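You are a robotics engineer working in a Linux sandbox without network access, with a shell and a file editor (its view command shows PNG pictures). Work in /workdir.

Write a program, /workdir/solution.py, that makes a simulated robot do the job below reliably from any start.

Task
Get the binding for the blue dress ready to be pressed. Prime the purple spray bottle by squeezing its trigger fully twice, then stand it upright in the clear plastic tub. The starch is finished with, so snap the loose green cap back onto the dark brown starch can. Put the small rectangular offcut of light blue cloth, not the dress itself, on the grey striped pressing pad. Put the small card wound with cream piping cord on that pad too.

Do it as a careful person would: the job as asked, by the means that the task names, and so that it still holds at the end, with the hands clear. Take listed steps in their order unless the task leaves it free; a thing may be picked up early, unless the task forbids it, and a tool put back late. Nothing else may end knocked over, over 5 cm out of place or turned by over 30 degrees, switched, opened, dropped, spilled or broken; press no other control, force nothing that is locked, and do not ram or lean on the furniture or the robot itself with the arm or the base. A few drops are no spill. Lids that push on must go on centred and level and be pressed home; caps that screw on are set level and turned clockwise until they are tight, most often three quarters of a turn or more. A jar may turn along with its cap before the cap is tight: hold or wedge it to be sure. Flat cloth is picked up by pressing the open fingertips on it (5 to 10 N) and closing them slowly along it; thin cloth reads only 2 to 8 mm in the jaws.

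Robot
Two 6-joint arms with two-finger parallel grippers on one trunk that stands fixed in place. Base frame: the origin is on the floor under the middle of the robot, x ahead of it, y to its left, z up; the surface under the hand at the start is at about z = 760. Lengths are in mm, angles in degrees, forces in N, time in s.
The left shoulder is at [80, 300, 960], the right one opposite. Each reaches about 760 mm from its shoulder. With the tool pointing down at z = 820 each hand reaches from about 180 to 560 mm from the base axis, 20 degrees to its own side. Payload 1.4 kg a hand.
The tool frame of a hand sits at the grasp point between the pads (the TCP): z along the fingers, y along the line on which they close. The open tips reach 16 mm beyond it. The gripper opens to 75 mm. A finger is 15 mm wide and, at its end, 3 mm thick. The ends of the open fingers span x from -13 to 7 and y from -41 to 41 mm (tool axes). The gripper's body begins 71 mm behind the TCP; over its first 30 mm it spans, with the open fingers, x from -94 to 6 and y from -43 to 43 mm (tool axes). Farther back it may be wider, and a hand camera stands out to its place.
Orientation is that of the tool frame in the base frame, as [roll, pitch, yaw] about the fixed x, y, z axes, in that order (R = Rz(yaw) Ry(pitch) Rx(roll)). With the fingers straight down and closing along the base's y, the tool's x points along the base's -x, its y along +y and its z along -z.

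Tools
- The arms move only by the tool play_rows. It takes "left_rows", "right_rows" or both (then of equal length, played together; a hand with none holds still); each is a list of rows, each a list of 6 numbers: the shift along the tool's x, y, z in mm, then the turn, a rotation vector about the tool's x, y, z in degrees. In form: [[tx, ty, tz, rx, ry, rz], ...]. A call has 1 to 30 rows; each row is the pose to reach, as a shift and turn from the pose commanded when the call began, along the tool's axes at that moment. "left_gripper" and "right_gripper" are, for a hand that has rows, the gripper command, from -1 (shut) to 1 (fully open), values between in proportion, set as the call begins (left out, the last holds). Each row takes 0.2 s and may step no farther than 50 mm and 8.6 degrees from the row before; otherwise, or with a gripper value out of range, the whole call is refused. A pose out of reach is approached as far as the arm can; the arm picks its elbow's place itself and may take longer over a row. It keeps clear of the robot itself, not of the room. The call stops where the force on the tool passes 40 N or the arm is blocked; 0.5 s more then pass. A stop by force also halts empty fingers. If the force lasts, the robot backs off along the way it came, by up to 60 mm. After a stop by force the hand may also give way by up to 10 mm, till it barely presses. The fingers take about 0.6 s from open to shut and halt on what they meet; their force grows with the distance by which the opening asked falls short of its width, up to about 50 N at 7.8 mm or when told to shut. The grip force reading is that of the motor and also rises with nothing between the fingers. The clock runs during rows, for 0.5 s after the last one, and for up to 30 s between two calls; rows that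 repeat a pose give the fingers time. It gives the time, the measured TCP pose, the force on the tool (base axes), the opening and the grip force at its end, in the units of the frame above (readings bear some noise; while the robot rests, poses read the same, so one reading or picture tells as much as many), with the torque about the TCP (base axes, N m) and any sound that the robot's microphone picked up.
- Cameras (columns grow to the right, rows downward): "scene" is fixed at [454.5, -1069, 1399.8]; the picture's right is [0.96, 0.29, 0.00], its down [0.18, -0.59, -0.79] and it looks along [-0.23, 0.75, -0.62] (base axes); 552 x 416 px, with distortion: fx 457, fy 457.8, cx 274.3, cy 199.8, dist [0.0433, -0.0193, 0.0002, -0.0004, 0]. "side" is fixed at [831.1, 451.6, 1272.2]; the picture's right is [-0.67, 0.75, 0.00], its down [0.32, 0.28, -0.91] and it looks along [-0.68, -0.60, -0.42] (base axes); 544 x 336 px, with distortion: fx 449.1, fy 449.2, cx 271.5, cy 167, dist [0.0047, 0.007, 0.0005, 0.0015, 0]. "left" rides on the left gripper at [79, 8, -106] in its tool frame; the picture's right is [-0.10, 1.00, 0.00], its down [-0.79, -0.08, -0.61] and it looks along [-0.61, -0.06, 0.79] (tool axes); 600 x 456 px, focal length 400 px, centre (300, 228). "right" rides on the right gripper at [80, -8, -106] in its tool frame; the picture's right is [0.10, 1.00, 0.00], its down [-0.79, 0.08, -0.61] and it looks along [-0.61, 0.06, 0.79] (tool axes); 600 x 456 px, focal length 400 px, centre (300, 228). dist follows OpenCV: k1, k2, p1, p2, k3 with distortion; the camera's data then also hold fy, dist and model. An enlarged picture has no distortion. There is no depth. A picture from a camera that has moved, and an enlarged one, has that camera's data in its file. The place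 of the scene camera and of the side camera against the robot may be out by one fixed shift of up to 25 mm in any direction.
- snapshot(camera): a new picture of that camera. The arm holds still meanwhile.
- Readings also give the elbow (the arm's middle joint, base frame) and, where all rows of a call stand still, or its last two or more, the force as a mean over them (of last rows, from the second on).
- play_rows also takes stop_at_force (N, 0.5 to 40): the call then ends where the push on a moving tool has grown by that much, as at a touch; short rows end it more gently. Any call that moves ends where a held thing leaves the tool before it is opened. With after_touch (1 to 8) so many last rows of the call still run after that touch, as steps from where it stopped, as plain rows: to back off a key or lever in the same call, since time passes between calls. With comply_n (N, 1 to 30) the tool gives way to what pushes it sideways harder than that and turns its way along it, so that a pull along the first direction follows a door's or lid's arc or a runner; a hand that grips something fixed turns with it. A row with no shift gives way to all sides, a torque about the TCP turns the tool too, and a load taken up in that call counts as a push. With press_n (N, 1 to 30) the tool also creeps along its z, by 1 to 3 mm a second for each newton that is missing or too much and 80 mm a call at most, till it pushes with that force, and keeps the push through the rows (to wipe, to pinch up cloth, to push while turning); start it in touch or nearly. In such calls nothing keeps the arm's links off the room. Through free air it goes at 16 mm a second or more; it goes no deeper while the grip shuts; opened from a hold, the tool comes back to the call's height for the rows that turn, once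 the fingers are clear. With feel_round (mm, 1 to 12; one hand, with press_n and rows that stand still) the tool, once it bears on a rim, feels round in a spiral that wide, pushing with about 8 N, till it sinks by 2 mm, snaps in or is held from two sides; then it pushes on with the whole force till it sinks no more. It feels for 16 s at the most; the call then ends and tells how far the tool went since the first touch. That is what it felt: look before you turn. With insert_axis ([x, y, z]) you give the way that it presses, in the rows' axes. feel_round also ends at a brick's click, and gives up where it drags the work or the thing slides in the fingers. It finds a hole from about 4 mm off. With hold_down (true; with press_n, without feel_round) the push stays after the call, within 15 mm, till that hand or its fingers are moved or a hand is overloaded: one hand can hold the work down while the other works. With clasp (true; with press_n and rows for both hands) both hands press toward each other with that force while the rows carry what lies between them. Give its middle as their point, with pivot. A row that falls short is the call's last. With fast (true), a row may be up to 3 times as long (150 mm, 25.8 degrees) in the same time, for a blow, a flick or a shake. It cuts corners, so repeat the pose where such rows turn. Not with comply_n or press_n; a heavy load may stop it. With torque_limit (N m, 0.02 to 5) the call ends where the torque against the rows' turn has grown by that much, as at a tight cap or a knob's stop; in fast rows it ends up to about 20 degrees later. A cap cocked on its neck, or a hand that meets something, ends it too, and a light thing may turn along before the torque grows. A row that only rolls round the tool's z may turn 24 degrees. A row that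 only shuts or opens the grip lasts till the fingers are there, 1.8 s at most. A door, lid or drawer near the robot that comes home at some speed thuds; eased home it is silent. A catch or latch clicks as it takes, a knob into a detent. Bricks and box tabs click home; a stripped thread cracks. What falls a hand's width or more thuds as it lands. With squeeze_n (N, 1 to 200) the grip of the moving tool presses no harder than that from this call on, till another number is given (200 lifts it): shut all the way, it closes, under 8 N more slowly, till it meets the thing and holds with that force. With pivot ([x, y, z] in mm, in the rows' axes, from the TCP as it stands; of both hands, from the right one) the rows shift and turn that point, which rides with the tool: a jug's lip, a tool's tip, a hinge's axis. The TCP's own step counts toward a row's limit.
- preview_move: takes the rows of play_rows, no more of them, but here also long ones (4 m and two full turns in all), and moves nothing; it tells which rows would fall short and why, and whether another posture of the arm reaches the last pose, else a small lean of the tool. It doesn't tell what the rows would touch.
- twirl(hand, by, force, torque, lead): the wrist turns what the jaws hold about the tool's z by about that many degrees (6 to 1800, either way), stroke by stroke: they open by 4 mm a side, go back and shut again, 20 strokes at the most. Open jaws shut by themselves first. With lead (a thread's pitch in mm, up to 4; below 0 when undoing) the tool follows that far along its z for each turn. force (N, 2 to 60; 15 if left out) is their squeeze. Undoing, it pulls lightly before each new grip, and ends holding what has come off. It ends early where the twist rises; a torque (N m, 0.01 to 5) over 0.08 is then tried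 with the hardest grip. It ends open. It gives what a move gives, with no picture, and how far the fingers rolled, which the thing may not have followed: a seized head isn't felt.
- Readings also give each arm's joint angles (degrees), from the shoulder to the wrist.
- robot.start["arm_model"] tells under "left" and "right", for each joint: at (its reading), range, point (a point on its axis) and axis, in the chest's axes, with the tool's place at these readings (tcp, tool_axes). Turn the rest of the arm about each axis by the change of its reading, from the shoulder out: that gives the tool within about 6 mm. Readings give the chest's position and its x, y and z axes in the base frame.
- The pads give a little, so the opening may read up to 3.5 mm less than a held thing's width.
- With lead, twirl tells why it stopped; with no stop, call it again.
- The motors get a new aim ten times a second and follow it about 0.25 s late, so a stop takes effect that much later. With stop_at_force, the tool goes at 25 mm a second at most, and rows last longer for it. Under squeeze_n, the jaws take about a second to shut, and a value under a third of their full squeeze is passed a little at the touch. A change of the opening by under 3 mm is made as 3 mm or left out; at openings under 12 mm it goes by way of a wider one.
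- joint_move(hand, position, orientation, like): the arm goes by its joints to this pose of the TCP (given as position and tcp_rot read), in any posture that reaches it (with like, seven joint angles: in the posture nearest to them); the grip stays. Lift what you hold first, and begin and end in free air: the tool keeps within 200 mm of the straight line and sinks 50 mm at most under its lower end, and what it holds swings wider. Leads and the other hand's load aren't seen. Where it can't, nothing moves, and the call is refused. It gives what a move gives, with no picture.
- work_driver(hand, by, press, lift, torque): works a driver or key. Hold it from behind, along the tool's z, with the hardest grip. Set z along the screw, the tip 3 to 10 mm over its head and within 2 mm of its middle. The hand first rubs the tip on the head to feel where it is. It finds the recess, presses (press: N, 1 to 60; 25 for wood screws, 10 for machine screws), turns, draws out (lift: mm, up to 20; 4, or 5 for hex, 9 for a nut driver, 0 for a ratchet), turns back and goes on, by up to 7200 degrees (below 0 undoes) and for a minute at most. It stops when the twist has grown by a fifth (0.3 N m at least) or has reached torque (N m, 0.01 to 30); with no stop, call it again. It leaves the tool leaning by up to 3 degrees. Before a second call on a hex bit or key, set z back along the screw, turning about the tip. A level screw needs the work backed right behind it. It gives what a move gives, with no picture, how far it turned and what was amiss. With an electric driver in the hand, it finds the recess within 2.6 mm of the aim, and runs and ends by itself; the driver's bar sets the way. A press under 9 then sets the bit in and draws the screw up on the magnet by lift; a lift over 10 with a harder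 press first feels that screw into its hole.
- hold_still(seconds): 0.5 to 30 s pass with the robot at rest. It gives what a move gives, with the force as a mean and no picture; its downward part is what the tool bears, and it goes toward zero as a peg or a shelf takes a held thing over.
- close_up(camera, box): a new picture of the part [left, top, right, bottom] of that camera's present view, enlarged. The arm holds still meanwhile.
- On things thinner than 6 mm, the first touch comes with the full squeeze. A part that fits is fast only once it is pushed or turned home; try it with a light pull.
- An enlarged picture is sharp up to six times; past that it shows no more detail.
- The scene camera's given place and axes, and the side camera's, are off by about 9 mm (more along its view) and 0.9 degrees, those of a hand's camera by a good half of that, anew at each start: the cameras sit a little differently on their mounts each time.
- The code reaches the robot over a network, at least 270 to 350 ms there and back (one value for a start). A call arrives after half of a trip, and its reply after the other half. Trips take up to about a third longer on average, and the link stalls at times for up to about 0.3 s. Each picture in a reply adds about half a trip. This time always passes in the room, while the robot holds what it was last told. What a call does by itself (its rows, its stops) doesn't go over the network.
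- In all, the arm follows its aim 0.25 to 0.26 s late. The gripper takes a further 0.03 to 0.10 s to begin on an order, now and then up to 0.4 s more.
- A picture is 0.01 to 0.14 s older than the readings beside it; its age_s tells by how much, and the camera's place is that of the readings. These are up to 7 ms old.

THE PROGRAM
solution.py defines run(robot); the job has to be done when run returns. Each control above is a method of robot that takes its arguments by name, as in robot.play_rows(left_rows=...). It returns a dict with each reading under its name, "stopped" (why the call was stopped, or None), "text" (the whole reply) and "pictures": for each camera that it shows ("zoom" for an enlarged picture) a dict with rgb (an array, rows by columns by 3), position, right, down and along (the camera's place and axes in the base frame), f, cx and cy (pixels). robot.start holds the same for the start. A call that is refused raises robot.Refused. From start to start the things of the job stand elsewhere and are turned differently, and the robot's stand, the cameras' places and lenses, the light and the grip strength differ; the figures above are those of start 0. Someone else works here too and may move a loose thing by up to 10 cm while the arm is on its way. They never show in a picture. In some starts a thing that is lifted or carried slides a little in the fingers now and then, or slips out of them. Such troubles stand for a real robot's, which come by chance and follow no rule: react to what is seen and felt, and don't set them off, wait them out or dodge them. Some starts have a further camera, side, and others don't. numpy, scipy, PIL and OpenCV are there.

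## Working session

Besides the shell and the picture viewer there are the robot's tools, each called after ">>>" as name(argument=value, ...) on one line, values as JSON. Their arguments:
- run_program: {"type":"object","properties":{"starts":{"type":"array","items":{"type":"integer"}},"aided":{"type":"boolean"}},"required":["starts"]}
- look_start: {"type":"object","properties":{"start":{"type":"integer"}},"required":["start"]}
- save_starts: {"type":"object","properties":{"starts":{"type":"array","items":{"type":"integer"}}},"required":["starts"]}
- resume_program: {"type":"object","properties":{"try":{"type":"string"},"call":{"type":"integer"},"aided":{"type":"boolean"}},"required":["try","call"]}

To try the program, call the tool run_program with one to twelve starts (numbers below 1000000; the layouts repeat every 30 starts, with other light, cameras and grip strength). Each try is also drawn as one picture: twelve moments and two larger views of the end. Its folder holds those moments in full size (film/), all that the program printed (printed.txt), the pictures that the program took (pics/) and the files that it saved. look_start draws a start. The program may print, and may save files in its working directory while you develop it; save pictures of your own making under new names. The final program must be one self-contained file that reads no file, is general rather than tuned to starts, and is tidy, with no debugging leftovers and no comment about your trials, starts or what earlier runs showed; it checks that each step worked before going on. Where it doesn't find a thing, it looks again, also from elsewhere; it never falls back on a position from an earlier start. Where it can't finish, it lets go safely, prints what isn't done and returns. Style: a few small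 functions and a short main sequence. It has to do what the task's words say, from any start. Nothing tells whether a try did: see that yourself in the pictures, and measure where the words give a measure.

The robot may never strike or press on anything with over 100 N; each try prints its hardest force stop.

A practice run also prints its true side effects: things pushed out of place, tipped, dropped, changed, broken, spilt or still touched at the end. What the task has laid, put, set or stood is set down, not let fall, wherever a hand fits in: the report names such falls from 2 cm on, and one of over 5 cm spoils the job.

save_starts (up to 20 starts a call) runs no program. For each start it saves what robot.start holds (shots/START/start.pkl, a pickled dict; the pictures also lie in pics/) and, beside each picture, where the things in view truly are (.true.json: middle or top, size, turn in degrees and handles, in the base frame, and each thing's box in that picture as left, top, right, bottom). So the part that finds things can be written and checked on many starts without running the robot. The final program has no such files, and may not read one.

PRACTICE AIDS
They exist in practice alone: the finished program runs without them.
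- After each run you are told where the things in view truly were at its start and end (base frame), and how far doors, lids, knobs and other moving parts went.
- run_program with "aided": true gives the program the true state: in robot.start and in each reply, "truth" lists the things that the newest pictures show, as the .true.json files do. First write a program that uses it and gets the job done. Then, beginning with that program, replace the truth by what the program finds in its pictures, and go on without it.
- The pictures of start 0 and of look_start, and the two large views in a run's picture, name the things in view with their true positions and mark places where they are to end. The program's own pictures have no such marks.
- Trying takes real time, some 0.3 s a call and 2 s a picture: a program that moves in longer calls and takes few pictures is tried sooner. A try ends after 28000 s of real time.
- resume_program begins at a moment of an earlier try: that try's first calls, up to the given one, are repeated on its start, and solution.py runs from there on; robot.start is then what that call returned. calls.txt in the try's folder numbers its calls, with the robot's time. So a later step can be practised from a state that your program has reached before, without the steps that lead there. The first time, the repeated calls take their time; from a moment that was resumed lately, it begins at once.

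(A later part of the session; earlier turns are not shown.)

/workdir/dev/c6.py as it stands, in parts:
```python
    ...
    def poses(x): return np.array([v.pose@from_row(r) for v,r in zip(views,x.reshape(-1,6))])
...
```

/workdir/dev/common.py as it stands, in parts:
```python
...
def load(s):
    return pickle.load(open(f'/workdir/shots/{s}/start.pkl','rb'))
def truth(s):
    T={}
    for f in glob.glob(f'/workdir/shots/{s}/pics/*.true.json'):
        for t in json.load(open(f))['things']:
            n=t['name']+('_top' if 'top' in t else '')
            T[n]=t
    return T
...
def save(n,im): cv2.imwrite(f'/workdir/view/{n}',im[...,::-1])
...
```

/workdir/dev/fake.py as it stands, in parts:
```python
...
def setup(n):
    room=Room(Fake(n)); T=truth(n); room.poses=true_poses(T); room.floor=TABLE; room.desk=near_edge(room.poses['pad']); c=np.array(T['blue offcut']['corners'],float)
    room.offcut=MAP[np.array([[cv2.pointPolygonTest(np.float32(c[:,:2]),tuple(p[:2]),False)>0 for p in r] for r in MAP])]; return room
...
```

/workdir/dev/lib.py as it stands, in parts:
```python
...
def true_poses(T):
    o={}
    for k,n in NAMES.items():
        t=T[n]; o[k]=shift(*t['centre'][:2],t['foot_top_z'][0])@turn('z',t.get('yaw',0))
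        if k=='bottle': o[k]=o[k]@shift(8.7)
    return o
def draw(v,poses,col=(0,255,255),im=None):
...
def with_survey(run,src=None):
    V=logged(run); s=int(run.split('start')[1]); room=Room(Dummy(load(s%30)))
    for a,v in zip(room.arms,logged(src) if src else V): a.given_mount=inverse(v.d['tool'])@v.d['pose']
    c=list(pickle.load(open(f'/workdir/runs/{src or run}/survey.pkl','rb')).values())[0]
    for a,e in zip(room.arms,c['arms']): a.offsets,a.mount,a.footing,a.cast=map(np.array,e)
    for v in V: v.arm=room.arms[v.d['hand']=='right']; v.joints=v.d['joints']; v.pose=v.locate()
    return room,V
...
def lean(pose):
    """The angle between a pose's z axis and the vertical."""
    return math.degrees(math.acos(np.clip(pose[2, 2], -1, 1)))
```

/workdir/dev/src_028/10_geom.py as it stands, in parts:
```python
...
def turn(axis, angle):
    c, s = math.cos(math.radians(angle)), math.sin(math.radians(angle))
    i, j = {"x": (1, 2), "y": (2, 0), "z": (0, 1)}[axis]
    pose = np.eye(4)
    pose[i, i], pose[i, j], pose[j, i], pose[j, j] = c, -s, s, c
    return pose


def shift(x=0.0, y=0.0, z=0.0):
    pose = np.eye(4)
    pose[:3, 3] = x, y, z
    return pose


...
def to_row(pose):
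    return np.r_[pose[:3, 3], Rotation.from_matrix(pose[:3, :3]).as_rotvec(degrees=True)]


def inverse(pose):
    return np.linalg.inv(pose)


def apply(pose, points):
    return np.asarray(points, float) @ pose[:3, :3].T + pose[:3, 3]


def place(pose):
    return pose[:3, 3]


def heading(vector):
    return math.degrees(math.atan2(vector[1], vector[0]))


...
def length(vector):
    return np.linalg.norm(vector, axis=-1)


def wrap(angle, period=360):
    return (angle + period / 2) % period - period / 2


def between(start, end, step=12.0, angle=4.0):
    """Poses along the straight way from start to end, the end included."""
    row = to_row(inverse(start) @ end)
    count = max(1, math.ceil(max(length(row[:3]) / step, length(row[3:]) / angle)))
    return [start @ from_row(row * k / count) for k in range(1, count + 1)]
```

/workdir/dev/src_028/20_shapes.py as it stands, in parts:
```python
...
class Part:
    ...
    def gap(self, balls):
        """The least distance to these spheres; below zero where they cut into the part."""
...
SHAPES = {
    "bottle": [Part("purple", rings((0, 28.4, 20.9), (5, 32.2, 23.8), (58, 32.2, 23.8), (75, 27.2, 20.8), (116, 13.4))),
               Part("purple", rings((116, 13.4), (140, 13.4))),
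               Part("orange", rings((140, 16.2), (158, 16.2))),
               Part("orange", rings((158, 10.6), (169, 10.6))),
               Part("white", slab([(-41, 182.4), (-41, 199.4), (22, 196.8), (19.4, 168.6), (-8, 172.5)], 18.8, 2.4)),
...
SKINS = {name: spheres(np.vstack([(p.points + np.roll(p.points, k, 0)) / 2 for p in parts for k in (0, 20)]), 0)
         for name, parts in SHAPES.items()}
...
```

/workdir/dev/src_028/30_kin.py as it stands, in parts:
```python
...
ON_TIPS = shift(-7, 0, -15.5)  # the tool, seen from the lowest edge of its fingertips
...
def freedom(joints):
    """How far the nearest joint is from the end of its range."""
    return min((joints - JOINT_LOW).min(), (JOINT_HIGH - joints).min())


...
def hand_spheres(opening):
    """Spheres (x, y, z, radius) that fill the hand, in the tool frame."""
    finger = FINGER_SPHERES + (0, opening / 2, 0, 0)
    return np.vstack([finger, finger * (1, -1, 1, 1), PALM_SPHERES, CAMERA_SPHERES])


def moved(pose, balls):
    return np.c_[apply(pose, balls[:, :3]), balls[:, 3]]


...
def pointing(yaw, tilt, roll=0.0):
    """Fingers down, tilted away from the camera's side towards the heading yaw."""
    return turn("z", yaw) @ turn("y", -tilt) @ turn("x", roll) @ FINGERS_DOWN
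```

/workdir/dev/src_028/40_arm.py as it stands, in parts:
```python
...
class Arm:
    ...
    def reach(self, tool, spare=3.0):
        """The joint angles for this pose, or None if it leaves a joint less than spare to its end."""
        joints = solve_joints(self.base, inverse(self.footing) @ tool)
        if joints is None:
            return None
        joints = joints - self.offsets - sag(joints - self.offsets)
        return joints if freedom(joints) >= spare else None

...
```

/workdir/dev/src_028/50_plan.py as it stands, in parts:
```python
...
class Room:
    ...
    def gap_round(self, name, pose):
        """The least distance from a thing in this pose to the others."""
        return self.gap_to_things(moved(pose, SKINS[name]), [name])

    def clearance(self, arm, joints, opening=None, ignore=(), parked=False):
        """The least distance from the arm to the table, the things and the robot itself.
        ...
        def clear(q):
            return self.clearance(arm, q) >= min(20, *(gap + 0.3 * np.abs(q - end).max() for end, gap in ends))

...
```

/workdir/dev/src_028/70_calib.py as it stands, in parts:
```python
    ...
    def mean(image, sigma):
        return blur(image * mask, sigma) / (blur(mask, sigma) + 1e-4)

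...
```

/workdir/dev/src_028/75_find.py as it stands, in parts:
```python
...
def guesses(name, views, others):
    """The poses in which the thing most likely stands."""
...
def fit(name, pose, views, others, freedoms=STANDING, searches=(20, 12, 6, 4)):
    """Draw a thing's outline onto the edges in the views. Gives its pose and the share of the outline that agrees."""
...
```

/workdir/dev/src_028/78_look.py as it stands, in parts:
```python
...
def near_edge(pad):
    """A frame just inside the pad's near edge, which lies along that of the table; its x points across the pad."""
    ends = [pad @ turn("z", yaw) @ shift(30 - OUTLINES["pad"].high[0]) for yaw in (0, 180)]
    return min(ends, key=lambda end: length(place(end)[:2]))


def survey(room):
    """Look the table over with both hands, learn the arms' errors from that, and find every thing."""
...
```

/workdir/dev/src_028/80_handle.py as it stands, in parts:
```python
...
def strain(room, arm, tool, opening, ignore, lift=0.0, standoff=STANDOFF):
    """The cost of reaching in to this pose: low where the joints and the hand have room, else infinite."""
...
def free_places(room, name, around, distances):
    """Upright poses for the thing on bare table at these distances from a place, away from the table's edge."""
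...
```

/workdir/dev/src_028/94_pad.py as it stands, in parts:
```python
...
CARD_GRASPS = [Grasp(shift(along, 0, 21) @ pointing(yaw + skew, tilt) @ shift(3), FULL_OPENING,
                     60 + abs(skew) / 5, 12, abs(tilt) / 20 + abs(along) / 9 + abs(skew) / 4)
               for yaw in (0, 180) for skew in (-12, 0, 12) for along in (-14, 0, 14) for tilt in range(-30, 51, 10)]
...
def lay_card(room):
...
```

```bash
cd /workdir/dev; cat > w2.py <<'E'
import sys
sys.argv=sys.argv[:1]
exec(open('/workdir/dev/fake.py').read().split("if __name__")[0])
for dx,dy,dyaw in [(0,0,0),(-4,0,0),(-8,0,0),(0,5,0),(0,-5,0),(-4,0,-4),(-4,0,4)]:
    room=setup(0); P=room.poses; OUT.clear(); t=time.time()
    P['can']=shift(223,-211,760); P['cap']=shift(223,-211,866); P['bottle']=shift(438,-127,764)@turn('z',-15)
    P['card']=shift(221+dx,-335+dy,760)@turn('z',128+dyaw)
    room.offcut=room.offcut-room.offcut.mean(0)+np.array([118,-617,785])
    a=room.arms[1]
    s=sorted((round(strain(room,a,P['card']@g.tool,75,['card'],30),1),round(180-lean(g.tool))) for g in CARD_GRASPS)[:6]
    try: lay_card(room)
    except Trouble as e: OUT.append(f"!!{e}")
    print(dx,dy,dyaw,s,*OUT,f'{time.time()-t:.0f}s',flush=True)
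E
python w2.py; cd /workdir; python - <<'E'
from PIL import Image
ims=[Image.open(f'runs/030_start210/pics/{k}_right.png') for k in (175,178,182,185,187,190)]
W=Image.new('RGB',(1800,912))
for i,m in enumerate(ims): W.paste(m,(600*(i%3),456*(i//3)))
W.resize((1500,760)).save('view/s4.png')
E
```

```text
0 0 0 [(np.float64(12.0), 30), (13.5, 20), (np.float64(19.3), 30), (np.float64(21.1), 30), (inf, 0), (inf, 0)] carR30/g23/f36 h38 5s
-4 0 0 [(np.float64(14.6), 30), (18.1, 20), (inf, 0), (inf, 0), (inf, 0), (inf, 0)] carR30/g20/f36 h38 10s
-8 0 0 [(np.float64(19.9), 30), (29.4, 20), (inf, 0), (inf, 0), (inf, 0), (inf, 0)] carR30/g16/f37 h205 7s
0 5 0 [(np.float64(11.9), 30), (13.5, 20), (np.float64(19.3), 30), (np.float64(21.1), 30), (inf, 0), (inf, 0)] carR30/g23/f36 h37 6s
0 -5 0 [(np.float64(12.0), 30), (13.5, 20), (np.float64(19.4), 30), (np.float64(21.2), 30), (inf, 0), (inf, 0)] carR30/g23/f36 h38 8s
-4 0 -4 [(np.float64(19.0), 30), (26.4, 20), (inf, 0), (inf, 0), (inf, 0), (inf, 0)] carR30/g15/f37 h58 5s
-4 0 4 [(np.float64(12.4), 30), (14.0, 20), (np.float64(21.0), 30), (np.float64(24.3), 30), (inf, 0), (inf, 0)] carR30/g23/f36 h38 8s
```

View /workdir/view/s4.png

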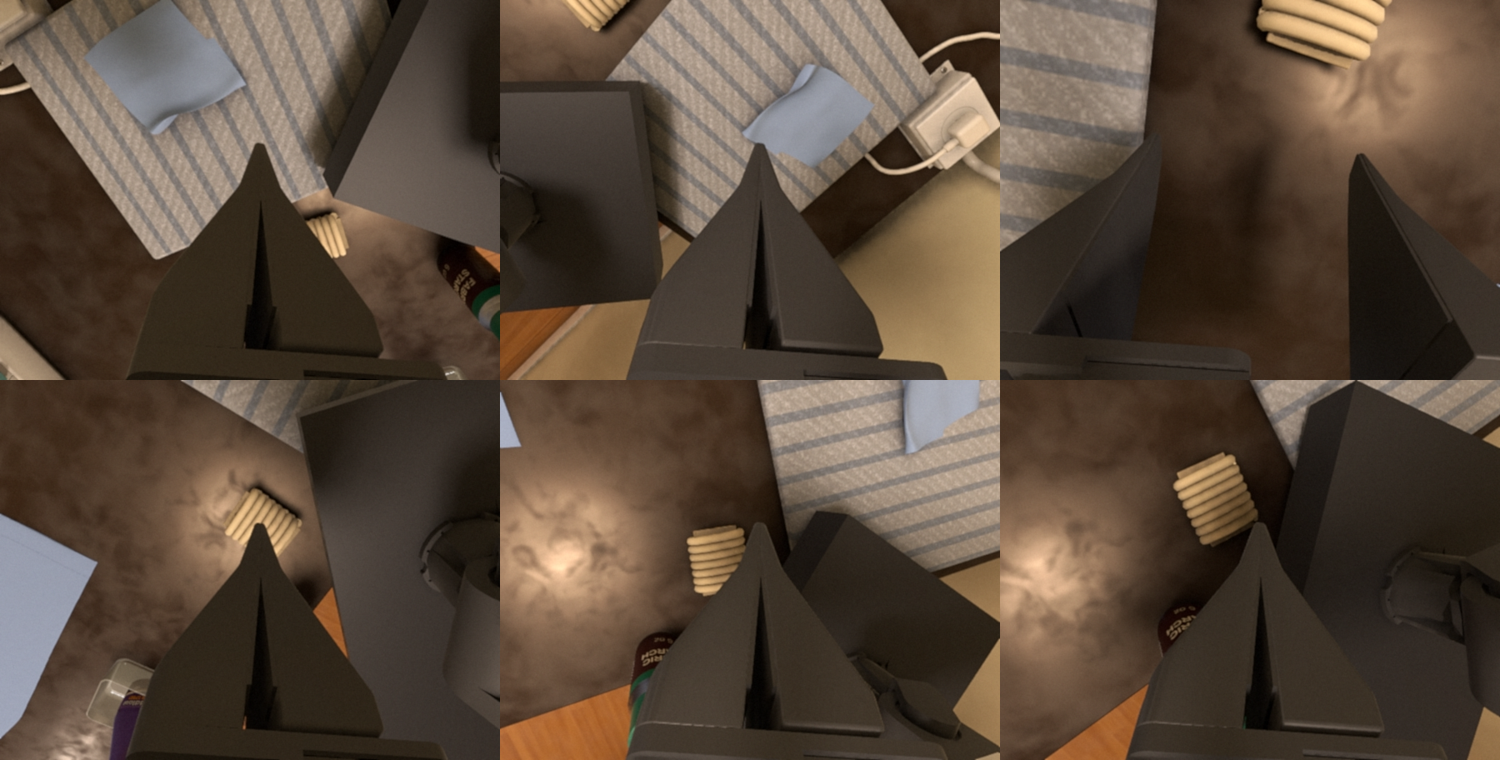

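```bash
cd /workdir/dev; python mk.py x_dbg.py; cat src/75_find.py src/90_bottle.py src/92_cap.py
```

```text
# ---------------------------------------------------------------- finding the things

MAP_STEP = 4
MAP = np.stack(np.meshgrid(np.arange(-140., 840, MAP_STEP), np.arange(-820., 560, MAP_STEP), [TABLE]), -1)[:, :, 0]
# What gives a thing away: the size of a patch, and colours, each at a height and a distance from its axis.
SIGNS = {
    "bottle": ((20, 20), [("purple", 8, 0), ("purple", 70, 0), ("purple", 115, 0)]),
    "can": ((12, 12), [("green", 90, 26), ("brown", 72, 26), ("brown", 10, 26), ("white", 108, 0)]),
    "cap": ((40, 40), [("green", 4, 0), ("green", 30, 0)]),
    "card": ((64, 60), [("cream", 10, 0), ("cream", 22, 0)]),
    "pad": ((360, 290), [("pale", 20, 0)]),
    "tub": ((124, 84), [("pale", 4, 0), ("pale", 45, 0)]),
}
IN_SHADOW = {"card": 12}  # the height below which a thing is too dark to show its colour
MISTAKEN_TURNS = {"bottle": 180, "card": 90}
# The share of its outline that has to lie on edges for a thing to count as found, and as still in its place.
CONVINCING = {"bottle": 0.42, "can": 0.25, "cap": 0.45, "card": 0.45, "pad": 0.3, "tub": 0.5}
STILL_THERE = {"bottle": 0.23, "can": 0.21, "cap": 0.3, "card": 0.42, "tub": 0.33}
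# How far a fit may shift and turn a thing: on the table, as one nearby camera sees it there, and in the fingers.
STANDING = np.array([30, 30, 1.5, 0.2, 0.2, 20])
NEARBY = np.array([15, 15, 3, 0.7, 0.7, 15])
HELD = np.array([1, 1, 4, 1, 1, 2])
Fit = namedtuple("Fit", "pose share")


def inset(pad, points):
    """How far inside the pad's edges these points lie."""
    return (OUTLINES["pad"].high - np.abs(apply(inverse(pad), points)))[..., :2].min(-1)


def ground(things, point):
    """The height of what a thing rests on at this place."""
    if "tub" in things and (np.abs(apply(inverse(things["tub"]), point)) < OUTLINES["tub"].high - 10)[:2].all():
        return TABLE + TUB_FLOOR
    return TABLE + PAD_HEIGHT * ("pad" in things and inset(things["pad"], point) > 0)


def grounded(things, pose):
    """That pose, set upright on what is below it."""
    return shift(z=ground(things, place(pose)) - pose[2, 3]) @ upright(pose)


def unhidden(view, others, z):
    """Where the view is not blocked by the robot or by those other things that reach above the height z."""
    blocked = ~view.free
    for name, pose in others.items():
        if apply(pose, OUTLINES[name].points)[:, 2].max() > TABLE + z + 18:
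            blocked = blocked | view.silhouette(name, pose)
    return ~grow(blocked, 2)


def evidence(views, others, colour, z, radius=0):
    """For each place on the table, how well the views agree (-1 to 1) that this colour shows z above it."""
    total, count = 0, 0.5
    for view in views:
        towards = (place(view.pose) - MAP) * (1, 1, 0)
        away = length(towards) + 1
        pixels = view.project(MAP + z * UP + radius * towards / away[..., None])
        seen = sample(unhidden(view, others, z), pixels) * (away < 2.2 * (view.pose[2, 3] - TABLE))
        total, count = total + seen * (2 * sample(view.mask(colour), pixels) - 1), count + seen
    return total / count


def stencil(size, yaw):
    """A filter for the map that answers to a rectangle of this size with nothing like it around."""
    span = np.arange(-(n := int(length(size) / 2 / MAP_STEP) + 8), n + 1) * MAP_STEP
    beyond = (np.abs(np.dstack(np.meshgrid(span, span)) @ turn("z", yaw)[:2, :2]) - np.divide(size, 2)).max(2)
    inside, around = beyond < 0, (beyond > 4) & (beyond < 22)
    return inside / inside.sum() - around / around.sum() * (0.7 if size[0] > 30 else 0)


def resemblance(name, pose, views):
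    """How well the middles of a thing's parts show their colours."""
    total = 0
    for part, view in itertools.product(SHAPES[name], views):
        pixels = view.project(apply(pose, (part.points + part.points.mean(0)) / 2))
        total += (sample(view.mask(part.colour), pixels) * sample(view.free, pixels)).mean()
    return total


def guesses(name, views, others):
    """The poses in which the thing most likely stands."""
    size, signs = SIGNS[name]
    agreed = sum(evidence(views, others, *sign) for sign in signs) / len(signs)
    yaws = range(0, 180 if size[0] != size[1] else 1, 6)
    scores = np.array([cv2.filter2D(agreed, -1, stencil(size, yaw), borderType=cv2.BORDER_CONSTANT) for yaw in yaws])
    if name == "tub" and "pad" in others:
        scores[:, inset(others["pad"], MAP) > 0] = -9
    for _ in range(3):
        k, row, column = np.unravel_index(scores.argmax(), scores.shape)
        pose = shift(*MAP[row, column, :2], ground(others, MAP[row, column])) @ turn("z", yaws[k])
        scores[:, length(MAP - MAP[row, column]) < 40] = -9
        if name == "bottle":
            pose = max((pose @ turn("z", yaw) for yaw in range(0, 360, 10)), key=lambda p: resemblance(name, p, views))
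        yield pose
        if name in MISTAKEN_TURNS:
            yield pose @ turn("z", MISTAKEN_TURNS[name])


def outline(view, name, pose, others):
    """For each part, its colour, the points of its outline that should show, and the outward directions there."""
    eye = place(view.pose)
    for part in SHAPES[name]:
        corners = apply(pose, part.points)
        if part.colour is None or apply(inverse(view.pose), corners)[:, 2].min() < 25:
            continue
        corners = corners[cv2.convexHull(np.float32(view.project(corners)), returnPoints=False)[:, 0]]
        sides = np.roll(corners, -1, 0) - corners
        seen = view.project(corners + sides) - view.project(corners)
        way = np.r_[0, np.cumsum(length(seen))]
        marks = np.interp(np.arange(0, way[-1] - 0.1, max(5, way[-1] / 120)), way, np.arange(len(way)))
        k = marks.astype(int)
        points = corners[k] + sides[k] * (marks - k)[:, None]
        outward = seen[k, ::-1] * (1, -1) / length(seen[k])[:, None]
        shows = (sample(view.free, view.project(points)[:, None] + outward[:, None] * [[-5], [0], [5]]) > 0.99).all(1)
        shows &= points[:, 2] > pose[2, 3] + IN_SHADOW.get(name, -math.inf)
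        points, outward = points[shows], outward[shows]
        beyond = points + 2.5 * outward @ view.pose[:3, :2].T
        shows = np.ones(len(points), bool)
        for thing, at in {**others, name: pose}.items():
            origin, ends = apply(inverse(at), eye), apply(inverse(at), beyond)
            if np.isfinite(OUTLINES[thing].entry(origin, ends)).any():
                for piece in set(SHAPES[thing]) - {part}:
                    shows &= piece.entry(origin, ends) > (1e9 if piece.colour == part.colour else 0.995)
        if shows.any():
            yield part.colour, points[shows], outward[shows]


def edge_offsets(view, colour, pixels, outward, search):
    """How far outward from each pixel the colour ends; not a number where no such edge is near."""
    steps = np.arange(-search - 3, search + 4)
    lines = pixels[:, None] + outward[:, None] * steps[:, None]
    mask, rgb, free = (sample(image, lines) for image in (view.mask(colour), view.rgb, view.free))
    drop = (mask[:, :-6] + mask[:, 1:-5] - mask[:, 5:-1] - mask[:, 6:]) / 2 * free[:, :-6] * free[:, 6:]
    slope = length(rgb[:, 2:] - rgb[:, :-2])
    k = (drop * np.sqrt(slope[:, 2:-2]) * (1 - 0.4 * np.abs(steps[3:-3]) / search)).argmax(1)
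    rows = np.arange(len(k))
    before, at, after = (slope[rows, k + j] for j in (1, 2, 3))
    fine = np.clip((after - before) / np.maximum(4 * at - 2 * before - 2 * after, 1), -0.7, 0.7)
    return np.where(drop[rows, k] > 0.35, k - search + fine, np.nan)


class Edges:
    """The edges that the views show near a thing's outline, search being the distance to look within."""

    def __init__(self, name, pose, views, others, search):
        self.found, self.count = [], 0
        for view in views:
            # The unit of distance in this picture: close by, the shapes' own errors show as more than a pixel.
            unit = math.hypot(0.8, 0.6 * view.focal / length(middle(name, pose) - place(view.pose)))
            for colour, points, outward in outline(view, name, pose, others):
                pixels = view.project(points)
                offsets = edge_offsets(view, colour, pixels, outward, round(search * unit))
                goals, seen = pixels + outward * offsets[:, None], np.isfinite(offsets)
                self.count += len(points)
                if seen.any():
                    self.found.append((view, apply(inverse(pose), points[seen]), outward[seen] / unit, goals[seen]))

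    def misses(self, pose):
        return np.concatenate([[], *(((view.project(apply(pose, points)) - goals) * outward).sum(1)
                                     for view, points, outward, goals in self.found)])


def fit(name, pose, views, others, freedoms=STANDING, searches=(20, 12, 6, 4)):
    """Draw a thing's outline onto the edges in the views. Gives its pose and the share of the outline that agrees."""
    start, pivot, change = pose, shift(*middle(name, pose)), np.zeros(6)
    spin = np.r_[0, 0, 0, pose[:3, 2]] * (name in ROUND)

    def posed(change):
        row = change * freedoms
        return pivot @ from_row(row - spin * (spin @ row)) @ inverse(pivot) @ start

    for search in searches:
        edges = Edges(name, pose, views, others, search)
        for tolerance in (search, search / 2, search / 4):
            miss = edges.misses(posed(change))
            slopes = np.array([edges.misses(posed(change + 1e-3 * step)) - miss for step in np.eye(6)]) / 1e-3
            weighted = slopes / (1 + (miss / tolerance) ** 2) / max(10, len(miss) / 20)
            change -= np.linalg.solve(weighted @ slopes.T + np.eye(6), weighted @ miss + change)
        pose = posed(change)
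    return Fit(pose, (np.abs(edges.misses(pose)) < 2.5).sum() / (edges.count + 20))


def best(fits):
    """The fit that agrees best; of two that are nearly as good, the earlier one."""
    return max(enumerate(fits), key=lambda item: item[1].share * 0.96 ** item[0])[1]


def find(name, views, others, last=None):
    """The thing's pose, or None if the views do not show it. last is where it was before."""
    def fit_level(start):
        pose, share = fit(name, start, views, others)
        return Fit(shift(z=start[2, 3] - pose[2, 3]) @ upright(pose), share)

    pose, share = best(map(fit_level, [*([] if last is None else [last]), *guesses(name, views, others)]))
    if last is not None and name != "bottle":
        twist = to_row(inverse(pose) @ last)[5]
        pose = pose @ turn("z", twist if name in ROUND else twist - wrap(twist, 180))
    return pose if share > CONVINCING[name] else None


def find_offcut(views, others):
    """Points that cover the offcut: the light blue patch that is small and seen all round. None if there is none."""
    on_pad = inset(others["pad"], MAP) > 0
    tall = {name: pose for name, pose in others.items() if OUTLINES[name].high[2] > 100}
    blue = np.where(on_pad, *(evidence(views, tall, "blue", z) for z in (PAD_HEIGHT + 2, 2)))
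    count, labels = cv2.connectedComponents(np.uint8(grow(grow(blue > 0.2, -1), 1)))
    patches = [labels == k for k in range(1, count) if 2500 < (labels == k).sum() * MAP_STEP ** 2 < 24000]
    patches = [patch for patch in patches if (blue[grow(patch, 3) & ~grow(patch, 1)] < -0.2).mean() > 0.8]
    return (MAP + on_pad[..., None] * PAD_HEIGHT * UP)[max(patches, key=np.sum)] if patches else None


# ---------------------------------------------------------------- the spray bottle

TRIGGER_TRAVEL = 13.0
HEAD_GRASPS = [Grasp(shift(0, 0, 181) @ pointing(yaw, tilt), 55, 24, 40, (tilt / 35) ** 2)
               for yaw in (0, 180) for tilt in range(-60, 71, 10)]
# One finger on the trigger and one behind the collar, their straight edges just below the head's tail.
TRIGGER_GRASPS = [Grasp(shift(-15.5, 0, height) @ pointing(yaw, tilt) @ shift(-7), 74, 52, 30, cost)
                  for yaw in (90, -90) for tilt, height, cost in [(-75, 152.5, 0), (-65, 151.5, 0.5), (-57, 150, 2)]]


def out_from_under(tool):
    """The pose with the fingers drawn out from under the bottle's head without lifting it."""
    return shift(*apply(turn("z", heading(tool[:, 2])), (-34, 0, -4))) @ tool


def plan_squeeze(room, pose):
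    """The arm and the grasp for the trigger of a bottle in this pose, and their cost."""
    def cost(arm, grasp):
        tool = pose @ grasp.tool
        cramped = arm.reach(tool, spare=10) is None
        going_in = strain(room, arm, tool, grasp.opening, ["bottle"])
        going_out = strain(room, arm, out_from_under(tool), grasp.opening, ["bottle"], standoff=STANDOFF / 2)
        return grasp.cost + 10 * cramped + going_in + (going_out - LEAST_STRAIN) / 8

    plans = [(arm, grasp, cost(arm, grasp)) for arm in room.arms for grasp in TRIGGER_GRASPS]
    return min(plans, key=lambda plan: plan[2])


def plan_turn(room):
    """How to set the bottle down nearby, turned so that a hand gets at its trigger."""
    here, tub = place(room.poses["bottle"]), place(room.poses["tub"])

    def cost(pose):
        exact = plan_squeeze(room, pose)[2]
        askew = (min(exact + 12, plan_squeeze(room, pose @ turn("z", error))[2]) for error in (-4, 4))
        return exact if math.isinf(exact) else (exact + max(askew)) / 2 + length(place(pose) - here) / 20

    def has_room(pose):
        return room.gap_round("bottle", pose) > min(25, 3 + length(place(pose) - here))

    towards_tub = [here + share * (tub - here) for share in (0, 0.15, 0.3)]
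    for points in (towards_tub, map(place, free_places(room, "bottle", here, (50, 100)))):
        poses = filter(has_room, [shift(*point) @ turn("z", yaw) for point in points for yaw in range(0, 360, 15)])
        with contextlib.suppress(Blocked):
            return plan_move(room, "bottle", HEAD_GRASPS, [(pose, cost(pose)) for pose in poses], 20)
    raise Blocked("no hand can turn the bottle")


def turn_bottle(room):
    arm, grasp, goal = pick_up(room, "bottle", lambda: plan_turn(room))
    carry(room, arm, shift(z=18) @ goal)
    set_down(room, arm, goal, grasp.opening)
    if glance(room, arm, "bottle") is None:
        locate(room, "bottle")


def prime_bottle(room):
    def planner():
        if plan_squeeze(room, room.poses["bottle"])[2] > 16:
            turn_bottle(room)
        plan = plan_squeeze(room, room.poses["bottle"])
        if math.isinf(plan[2]):
            raise Trouble("no hand gets at the trigger")
        return plan

    arm, grasp, _ = reach_for(room, "bottle", planner)
    while room.squeezes < 2:
        arm.listen()
        full = abs(arm.set_grip(0, grasp.squeeze) - grasp.width) < 1.5 or "click" in arm.listen()
        room.squeezes += full
        arm.set_grip(grasp.opening, 20)
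        room.poses["bottle"] = room.poses["bottle"] @ shift(-TRIGGER_TRAVEL / 2)
        seen = glance(room, arm, "bottle")
        if not full or seen is None or arm.reach(seen @ grasp.tool, spare=0) is None:
            break
        arm.settle(seen @ grasp.tool)
    arm.slide(out_from_under(arm.tool), 40)
    let_go(room, arm, grasp.opening, STANDOFF / 2)
    if room.squeezes < 2:
        raise Trouble("the trigger did not go all the way")


def stow_bottle(room):
    def planner():
        goals = [(room.poses["tub"] @ shift(z=TUB_FLOOR) @ turn("z", yaw), abs(wrap(yaw, 180)) / 20)
                 for yaw in range(0, 360, 15)]
        return plan_move(room, "bottle", HEAD_GRASPS, goals, 90)

    locate(room, "tub")
    arm, grasp, goal = pick_up(room, "bottle", planner)
    set_down(room, arm, hover(room, arm, "tub", goal, 84 * UP), grasp.opening)


# ---------------------------------------------------------------- the cap

CAP_GRASPS = [Grasp(shift(z=22) @ pointing(yaw, tilt) @ shift(3), 66, 42, 25, abs(tilt - 15) / 10)
              for yaw in range(0, 360, 15) for tilt in (-10, 5, 15, 25)]


def centre_cap(room, arm, seat, aside):
    """Bring the held cap from beside the can to just over its rim, by what the hand sees. Gives its seat."""
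    views = []
    for offset in (aside, aside * (0.5, 0.5, 1), 42 * UP, 14 * UP):
        arm.slide(shift(*offset) @ seat @ inverse(arm.hold), 40)
        views.append(View(room, arm))
        check_hold(room, arm, views[-1])
        views[-1].hide("cap", room.poses["cap"])
        can = glance(room, arm, "can", views)
        if can is not None:
            seat = shift(*apply(can, CAP_SEAT * UP)) @ turn("z", heading(seat[:, 0]))
    arm.settle(shift(z=12) @ seat @ inverse(arm.hold), 0.8, place(arm.hold))
    return seat


def press_cap(arm, seat):
    """Set the cap on the rim and press harder and harder; True once it snaps on."""
    arm.listen()
    arm.slide(seat @ inverse(arm.hold), 15)
    for force in (3, 6, 10, 14, 18, 22, 26):
        miss = place(arm.tool @ arm.hold) - place(seat)
        if length(miss[:2]) > 6 or not -16 < miss[2] < 8:
            break
        arm.press(force, arm.reach(shift(z=miss[2] - 1) @ seat @ inverse(arm.hold), spare=-1))
        if "snap" in arm.listen():
            return True
    return False


def cap_can(room):
    def seats():
        return [(room.poses["can"] @ shift(z=CAP_SEAT) @ turn("z", yaw), 0) for yaw in range(0, 360, 15)]

    def has_room(offset):
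        joints = arm.reach(shift(*offset * 1.2) @ seat @ grasp.tool)
        return joints is not None and room.clearance(arm, joints, parked=True) > 5

    arm, grasp, seat = fetch(room, "cap", CAP_GRASPS, seats, 45, "can")
    away = turn("z", heading((seat @ grasp.tool)[:, 0]) + 180)
    aside = next(filter(has_room, apply(away, [(by, 0, 45) for by in (50, 35, 20)])), 45 * UP)
    seat = hover(room, arm, "can", seat, aside)
    for _ in range(2):
        seat = centre_cap(room, arm, seat, aside)
        if press_cap(arm, seat):
            room.snapped = True
            return let_go(room, arm, grasp.opening)
        arm.press(0)
        arm.slide(shift(z=45) @ seat @ inverse(arm.hold), 40)
    raise Trouble("the cap did not snap on")
```

>>> run_program(starts=[210])

```text
start 210: the program ran to its end; ended at 366 s after 165 calls; force stops 0; side effects: none; picture: runs/031_start210/film.png
truly, at the start (base frame, mm): small spray bottle middle [378.0, -247.0, 861.0], turned 22.0 degrees; small spray bottle trigger middle [350.0, -258.0, 918.0], turned to -0.0 degrees (shut 0.0, open 20.0); notions tub top [453.0, -127.0, 764.0], turned -49.0 degrees; starch can middle [223.0, -211.0, 823.0], turned 21.0 degrees; blue offcut middle [355.0, -501.0, 761.0], its own corners [[251.0, -482.0, 761.0], [372.0, -596.0, 767.0], [451.0, -527.0, 760.0], [330.0, -411.0, 760.0]], 100% lying open; pressing pad top [122.0, -560.0, 781.0], turned -45.0 degrees; card of piping cord middle [250.0, -399.0, 775.0], turned 129.0 degrees; spray button middle [223.0, -211.0, 891.0], slid to -0.0 (shut 0.0, open 2.0); starch can cap middle [304.0, -177.0, 777.0], turned -135.0 degrees; notions tub middle [453.0, -127.0, 785.0], turned -45.0 degrees; pressing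 pad middle [122.0, -560.0, 772.0], turned -45.0 degrees
truly, at the end (base frame, mm): small spray bottle middle [436.0, -126.0, 865.0], turned -16.0 degrees; small spray bottle trigger middle [408.0, -118.0, 921.0], turned to -0.0 degrees (shut 0.0, open 20.0); notions tub top [453.0, -127.0, 763.0], turned -49.0 degrees; starch can middle [223.0, -211.0, 823.0], turned 21.0 degrees; blue offcut middle [122.0, -613.0, 786.0], its own corners [[129.0, -704.0, 785.0], [164.0, -642.0, 783.0], [82.0, -579.0, 783.0], [49.0, -633.0, 784.0]], 68% lying open; pressing pad top [122.0, -560.0, 782.0], turned -45.0 degrees; card of piping cord middle [44.0, -534.0, 797.0], turned 131.0 degrees; starch can cap middle [223.0, -211.0, 884.0], turned -90.0 degrees; pressing pad middle [122.0, -560.0, 773.0], turned -45.0 degrees; notions tub middle [453.0, -127.0, 785.0], turned -45.0 degrees
truly, parts that move: small spray bottle trigger turns from 0 (shut) to 20 (open) degrees: -0 at the start, -0 to 20 on the way, -0 at the end; spray button slides from 0 (shut) to 2 (open) mm: -0 at the start, -0 to -0 on the way, -0 at the end; bobbin cover slides from 0 (shut) to 38 (open) mm: 0 at the start, 0 to 0 on the way, 0 at the end; needle slides from 0 (shut) to 29 (open) mm: 2.7 at the start, 2.7 to 2.7 on the way, 2.7 at the end; presser foot slides from 0 (shut) to 10 (open) mm: 6.3 at the start, 6.3 to 6.3 on the way, 6.3 at the end
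All done.
```

```bash
cd /workdir; tail -n 22 runs/031_start210/log.txt; cd dev; cat > w3.py <<'E'
import sys
sys.argv=sys.argv[:1]
exec(open('/workdir/dev/fake.py').read().split("if __name__")[0])
V=pickle.load(open('/workdir/runs/031_start210/views.pkl','rb'))
c=list(pickle.load(open('/workdir/runs/031_start210/survey.pkl','rb')).values())[0]
for k in range(len(V)-12,len(V)): print(k,V[k]['load'],place(V[k]['poses']['card']),round(heading(V[k]['poses']['card'][:,0])),place(V[k]['poses']['can']),place(V[k]['poses']['pad']))
for e in c['arms']: print(np.array(e[0]).round(1).tolist(), to_row(np.array(e[2])).round(1).tolist())
E
python w3.py
```

```text
235    heard: snap
235   press 14 [ 1.4 -0.6 -0.4] [-1.9 -0.6 13.8] 44.3
252 v40 spot cap 2 True 0.5 [ 208.1 -214.9  865. ] y45 l0.0
252 ## cap_can True
252 pinch right [ 345.9 -525.8  776.8] y41 l165.0 [ 343.8 -527.7  947.1] y41 l175.0
271   press 8  [ 1.1 -1.6  8.6] 33.8
274   grip 1.8 25.6
275   grip 1.6 49.2
312 v43 spot offcut 2 True 0.5 [ 102.8 -628.3  781. ] 10656
312 v43 spot pad 2 True 0.4 [ 106.5 -561.6  760. ] y135 l0.0
312 ## lay_offcut True
312 plan card right tilt 20 [-33.  29.  33. -47.  -1.   7.] [  28.3 -535.9  781. ] y128 l0.0
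322 v44 glance right card True [ 234.8 -402.   755.7] y128 l0.1 0.77
327 v45 glance right card True [ 235.2 -401.9  755.1] y127 l0.2 0.7
333   grip 65.3 10.9
340 v46 hold card 65.2 [-9.7 -0.  19.8] [  29.4 -534.3  796.1] y128 l0.3 0.7
341 v47 hold card 65.2 [-9.7 -0.  19.8] [  28.6 -536.5  795.9] y128 l0.3 0.7
344 v47 hold card 65.2 [-9.7 -0.  19.8] [  28.3 -535.7  776.9] y128 l0.2 
362 v49 spot card 2 True 0.63 [  29.2 -534.2  781. ] y130 l0.0
362 v49 spot pad 2 True 0.51 [ 107.4 -559.5  760. ] y134 l0.0
362 ## lay_card True
366 end; cpu 47
38 cap [ 235. -402.  760.] 128 [ 211. -214.  760.] [  99. -609.  760.]
39 None [ 235. -402.  760.] 128 [ 211. -214.  760.] [  99. -609.  760.]
40 None [ 235. -402.  760.] 128 [ 211. -214.  760.] [  99. -609.  760.]
41 None [ 235. -402.  760.] 128 [ 211. -214.  760.] [  99. -609.  760.]
42 None [ 235. -402.  760.] 128 [ 211. -214.  760.] [  99. -609.  760.]
43 None [ 235. -402.  760.] 128 [ 211. -214.  760.] [  99. -609.  760.]
44 None [ 235. -402.  760.] 128 [ 211. -214.  760.] [ 107. -562.  760.]
45 None [ 235. -402.  760.] 128 [ 211. -214.  760.] [ 107. -562.  760.]
46 card [ 235. -402.  760.] 127 [ 211. -214.  760.] [ 107. -562.  760.]
47 card [  29. -534.  796.] 128 [ 211. -214.  760.] [ 107. -562.  760.]
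48 None [  28. -536.  781.] 128 [ 211. -214.  760.] [ 107. -562.  760.]
49 None [  28. -536.  781.] 128 [ 211. -214.  760.] [ 107. -562.  760.]
[-0.3, -0.1, 1.1, -1.5, 2.8, -1.5] [9.9, 4.6, -5.8, 0.2, -0.9, -0.0]
[-0.8, 0.1, 0.0, 5.0, -0.2, -0.8] [14.4, 5.5, -6.5, 0.4, -0.5, -0.0]
```

```bash
cd /workdir/dev; cat > w4.py <<'E'
import sys
sys.argv=sys.argv[:1]
exec(open('/workdir/dev/fake.py').read().split("if __name__")[0])
V=pickle.load(open('/workdir/runs/031_start210/views.pkl','rb'))
c=list(pickle.load(open('/workdir/runs/031_start210/survey.pkl','rb')).values())[0]
def make():
    room=setup(0); room.poses=dict(V[44]['poses']); room.offcut=V[44]['offcut']
    for a,e in zip(room.arms,c['arms']): a.offsets,a.mount,a.footing,a.cast=map(np.array,e)
    room.desk=near_edge(np.array(c['poses']['pad']))
    room.poses['card']=shift(206,-338,760)@turn('z',128)
    return room
if __name__=='__main__':
    room=make(); start=room.poses['card']; arm=room.arms[1]
    try: lay_card(room)
    except Trouble as e: OUT.append(f"!!{e}")
    print(OUT)
    room=make(); arm=room.arms[1]
    res=[]
    for yaw,skew,along,tilt,roll in itertools.product((0,180),(-12,0,12),(-22,-14,0,14,22),range(-60,71,10),(-20,-10,0,10,20)):
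        tool=start@shift(along,0,21)@pointing(yaw+skew,tilt,roll)@shift(3)
        q=arm.reach(tool)
        if q is None: continue
        res.append((room.clearance(arm,q,75,('card','table'),True),freedom(q),strain(room,arm,tool,75,['card'],30),strain(room,arm,tool,75,['card'],18),yaw,skew,along,tilt,roll))
    print(np.array(sorted(res,reverse=True)[:12]))
    print('free',[ (place(g)[:2].round().tolist(), round(min(room.gap_round('card', p) for p in between(start, g)))) for g in free_places(room,'card',place(start),(50,80))], room.gap_round('card',start))
    for way in range(0,360,15):
        behind=shift(*place(start))@turn('z',way)
        back = apply(inverse(behind) @ start, SKINS['card'][:, :3])[:, 0].min()
        r=[]
        for z in (9,27):
          for ang in itertools.product(range(0,360,30),(-20,0,20,40,60),(-40,-20,0,20,40)):
            tool=behind@shift(back-13,0,z)@pointing(*ang)@ON_TIPS
            q=arm.reach(tool)
            if q is None: continue
            g=SHAPES['card'][0].gap(moved(inverse(start)@tool,hand_spheres(0)))
            if g<3: continue
            r.append((strain(room,arm,tool,0,['card']),g,z,*ang))
        print(way,len(r),sum(np.isfinite(x[0]) for x in r),np.array(min(r)) if r else '')
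E
python w4.py; cat src/70_calib.py
```

```text
['!!no hand can move the card from where it is']
[[ 14.  38.  19.  13. 180.  12. -22. -30. -10.]
 [ 14.  39.  inf  19. 180.  12. -14. -30. -10.]
 [ 13.  41.  25.  18. 180.  12. -22. -30.   0.]
 [ 13.  45.  24.  18. 180.  12. -22. -20. -10.]
 [ 12.  42.  inf  23. 180.   0. -22. -20. -20.]
 [ 12.  43.  20.  15. 180.  12. -22. -20. -20.]
 [ 12.  44.  inf  21. 180.  12. -14. -20. -20.]
 [ 10.  39.  inf  25. 180.   0. -22. -30. -10.]
 [  9.  42.  inf  inf 180.  12. -14. -30.   0.]
 [  8.  43.  inf  inf 180.  12. -14. -20. -10.]
 [  8.  32.  23.  23. 180.  12. -22. -40.   0.]
 [  8.  33.  33.  23. 180.  12. -14. -40.   0.]]
free [] 40.0
0 178 0 [ inf   3.   9. 240.  20. -40.]
15 187 0 [ inf   3.   9. 330. -20.  40.]
30 182 1 [ 20.   7.  27. 270. -20. -40.]
45 184 7 [ 16.  13.  27. 240. -20. -40.]
60 197 20 [ 11.  12.  27. 240. -20. -40.]
75 215 35 [  8.   7.   9. 210.   0. -40.]
90 224 68 [  7.   6.  27. 330. -20.  20.]
105 250 93 [  7.  12.   9. 300.   0.  20.]
120 241 99 [  7.   8.   9. 300.   0.  20.]
135 239 99 [  7.   4.   9. 300.   0.  20.]
150 267 109 [  7.   5.   9. 300.   0.  20.]
165 267 115 [  7.  11.   9.  90.   0. -20.]
180 263 101 [  7.  10.   9.  90.   0. -20.]
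195 255 85 [  7.   3.   9.  60.   0. -20.]
210 242 76 [  7.   3.   9.  60.   0. -20.]
225 243 67 [  7.  14.  27.  90. -20.   0.]
240 235 54 [  7.  10.  27.  30. -20. -20.]
255 234 39 [  7.  13.  27.  90. -20.   0.]
270 194 22 [  8.   8.  27.  60. -20.   0.]
285 182 8 [ 10.  12.  27.  90. -20.  20.]
300 169 4 [ 14.  11.  27.  90. -20.  20.]
315 160 1 [ 22.   5.  27.  90. -20.  40.]
330 177 0 [inf  3. 27. 30.  0. 40.]
345 171 0 [inf  3. 27. 30.  0. 40.]
# ---------------------------------------------------------------- learning the arms' errors

GRID_STEP = 1.5
GRID = np.stack(np.meshgrid(np.arange(0, 860, GRID_STEP), np.arange(-760, 560, GRID_STEP), [TABLE]), -1)[:, :, 0]
# An arm's errors: the shift and turn of its foot, the offsets of its joints, the shift and turn of its camera.
USUAL_ERRORS = np.array([[0, 0, -1.5, 0, -0.9, 0], [0, 0.5, 0.2, 0.4, 0, 0], [0, 0, 0, 0, 0, 0]])
ERROR_SPREAD = np.array([[3, 3, 3, 0.3, 0.45, 0.01], [0.4, 0.4, 0.7, 2.2, 2, 2.5], [3, 3, 4.5, 0.3, 0.3, 0.3]])


def table_grain(view):
    """The pattern of the table top as if seen from straight above, and where it shows."""
    pixels = view.project(GRID)
    steep = length(GRID - place(view.pose)) < 2.6 * (view.pose[2, 3] - TABLE)
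    bare = grow(grow(view.mask("table"), 1) & view.free, -4)
    mask = np.float32((sample(bare, pixels) > 0.99) & steep)

    def mean(image, sigma):
        return blur(image * mask, sigma) / (blur(mask, sigma) + 1e-4)

    grey = sample(blur(np.log(view.rgb.mean(2) + 8), 0.8), pixels)
    grain = mean(grey, 1) - mean(grey, 5)
    return grain / np.sqrt(mean(grain ** 2, 7) + 1e-4) * mask, mask


def match_grain(first, second, search, half=14):
    """Pairs of places on the table where two patterns look alike."""
    common = cv2.blur(first[1] * second[1], (2 * half + 1,) * 2) > 0.7
    edge, pairs = half + search, []
    for y, x in edge + half * np.argwhere(common[edge:-edge:half, edge:-edge:half]):
        score = cv2.matchTemplate(second[0][y - edge:y + edge + 1, x - edge:x + edge + 1],
                                  first[0][y - half:y + half + 1, x - half:x + half + 1], cv2.TM_CCORR_NORMED)
        _, peak, _, (i, j) = cv2.minMaxLoc(score)
        if peak > 0.6 and 0 < min(i, j) and max(i, j) < 2 * search:
            di, dj = ((a - c) / (2 * (a - 2 * b + c) - 1e-9)
                      for a, b, c in (score[j, i - 1:i + 2], score[j - 1:j + 2, i]))
            pairs.append((GRID[y, x], GRID[y, x] + GRID_STEP * np.array([i + di - search, j + dj - search, 0])))
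    pairs = np.array(pairs).reshape(-1, 2, 3)
    if len(pairs) >= 10:
        agree = cv2.findHomography(pairs[:, 0, :2], pairs[:, 1, :2], cv2.RANSAC, 1.8)[1][:, 0] > 0
        if agree.sum() >= 10:
            return pairs[agree][::1 + agree.sum() // 40]
    return pairs[:0]


def calibrate(arms, views):
    """Find the joints' and cameras' fixed errors, so that all views agree on the table's pattern."""

    def assume(errors):
        for arm, (footing, offsets, mount) in zip(arms, USUAL_ERRORS + errors.reshape(2, 3, 6) * ERROR_SPREAD):
            arm.footing = shift(*arm.base) @ from_row(footing) @ shift(*-arm.base)
            arm.offsets, arm.mount = offsets, arm.given_mount @ from_row(mount)
        for view in views:
            view.pose = view.locate()

    def misses(errors):
        assume(errors)
        return np.concatenate([(b.project(a.on_level(here, TABLE)) - there).ravel() for a, b, here, there in matches])

    errors = np.zeros(2 * ERROR_SPREAD.size)
    for search in (26, 5):
        grains = [table_grain(view) for view in views]
        matches = []
        for (a, first), (b, second) in itertools.combinations(zip(views, grains), 2):
            pairs = match_grain(first, second, search)
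            matches.append((a, b, a.project(pairs[:, 0]), b.project(pairs[:, 1])))
        for tolerance in (search, search / 3, search / 8):
            weights = 1 / np.hypot(1, misses(errors) / tolerance)
            errors = least_squares(lambda e: np.r_[weights * misses(e), 2 * e], errors, max_nfev=8).x
        assume(errors)
```

```bash
cd /workdir/dev; cat > w5.py <<'E'
exec(open('/workdir/dev/lib.py').read())
np.set_printoptions(precision=0)
rows=[]
for f in sorted(glob.glob('/workdir/runs/*/survey.pkl')):
    run=f.split('/')[-2]
    if run[:3]<'017': continue
    s=int(run.split('start')[1]); c=list(pickle.load(open(f,'rb')).values())[0]; T=true_poses(truth(s%30)); P={k:np.array(v) for k,v in c['poses'].items()}
    off=np.mean([place(P[k])-place(T[k]) for k in ('cap','can','card')],0)
    e=place(P['pad'])-place(T['pad'])-off; y=wrap(heading(P['pad'][:,0])-heading(T['pad'][:,0]),180)
    rows.append(length(off))
    if length(e)>12 or abs(y)>3 or s%30==0: print(run,s%30,'map off',off,'pad off',e,round(y),'desk',round(heading(near_edge(P['pad'])[:,0])))
print(len(rows),np.percentile(rows,[50,90,100]))
room,V=with_survey('031_start210'); c=list(pickle.load(open('/workdir/runs/031_start210/survey.pkl','rb')).values())[0]
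P={k:np.array(v) for k,v in c['poses'].items()}
ims=[draw(v,{'pad':P['pad']}) for v in V[:14]]; ims=ims[2:]
cv2.imwrite('/workdir/view/s5.png',cv2.resize(np.vstack([np.hstack(ims[i:i+4]) for i in (0,4,8)]),None,fx=.65,fy=.65,interpolation=cv2.INTER_AREA)[...,::-1])
others={k:v for k,v in P.items() if k not in('pad','tub')}
for g in guesses('pad',V[:14],others):
    for t in (0,90):
        p,s=fit('pad',g@turn('z',t),V[:14],others); print(place(g),round(heading(g[:,0]))+t,'->',place(p),round(heading(p[:,0])),round(s,2))
E
python w5.py
```

```text
017_start90 0 map off [-14.  -3.   0.] pad off [-11.   7.   0.] 0 desk -45
019_start113 23 map off [-1.  4.  0.] pad off [ 34. -35.   0.] -89 desk -89
021_start150 0 map off [-14.  -4.   0.] pad off [-8.  4.  0.] 0 desk -45
027_start180 0 map off [-15.  -3.   0.] pad off [-9.  6.  0.] 0 desk -45
031_start210 0 map off [-13.  -4.   0.] pad off [-10. -45.   0.] 90 desk -135
72 [ 6. 11. 15.]
[ 124. -596.  760.] 48 -> [  99. -609.  761.] 45 0.65
[ 124. -596.  760.] 138 -> [  99. -559.  761.] 135 0.66
[ 156. -572.  760.] 42 -> [ 152. -557.  760.] 45 0.28
[ 156. -572.  760.] 132 -> [  99. -559.  761.] 135 0.67
[ 112. -556.  760.] 138 -> [  99. -559.  761.] 135 0.66
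[ 112. -556.  760.] 228 -> [ 144. -565.  760.] -135 0.26
```

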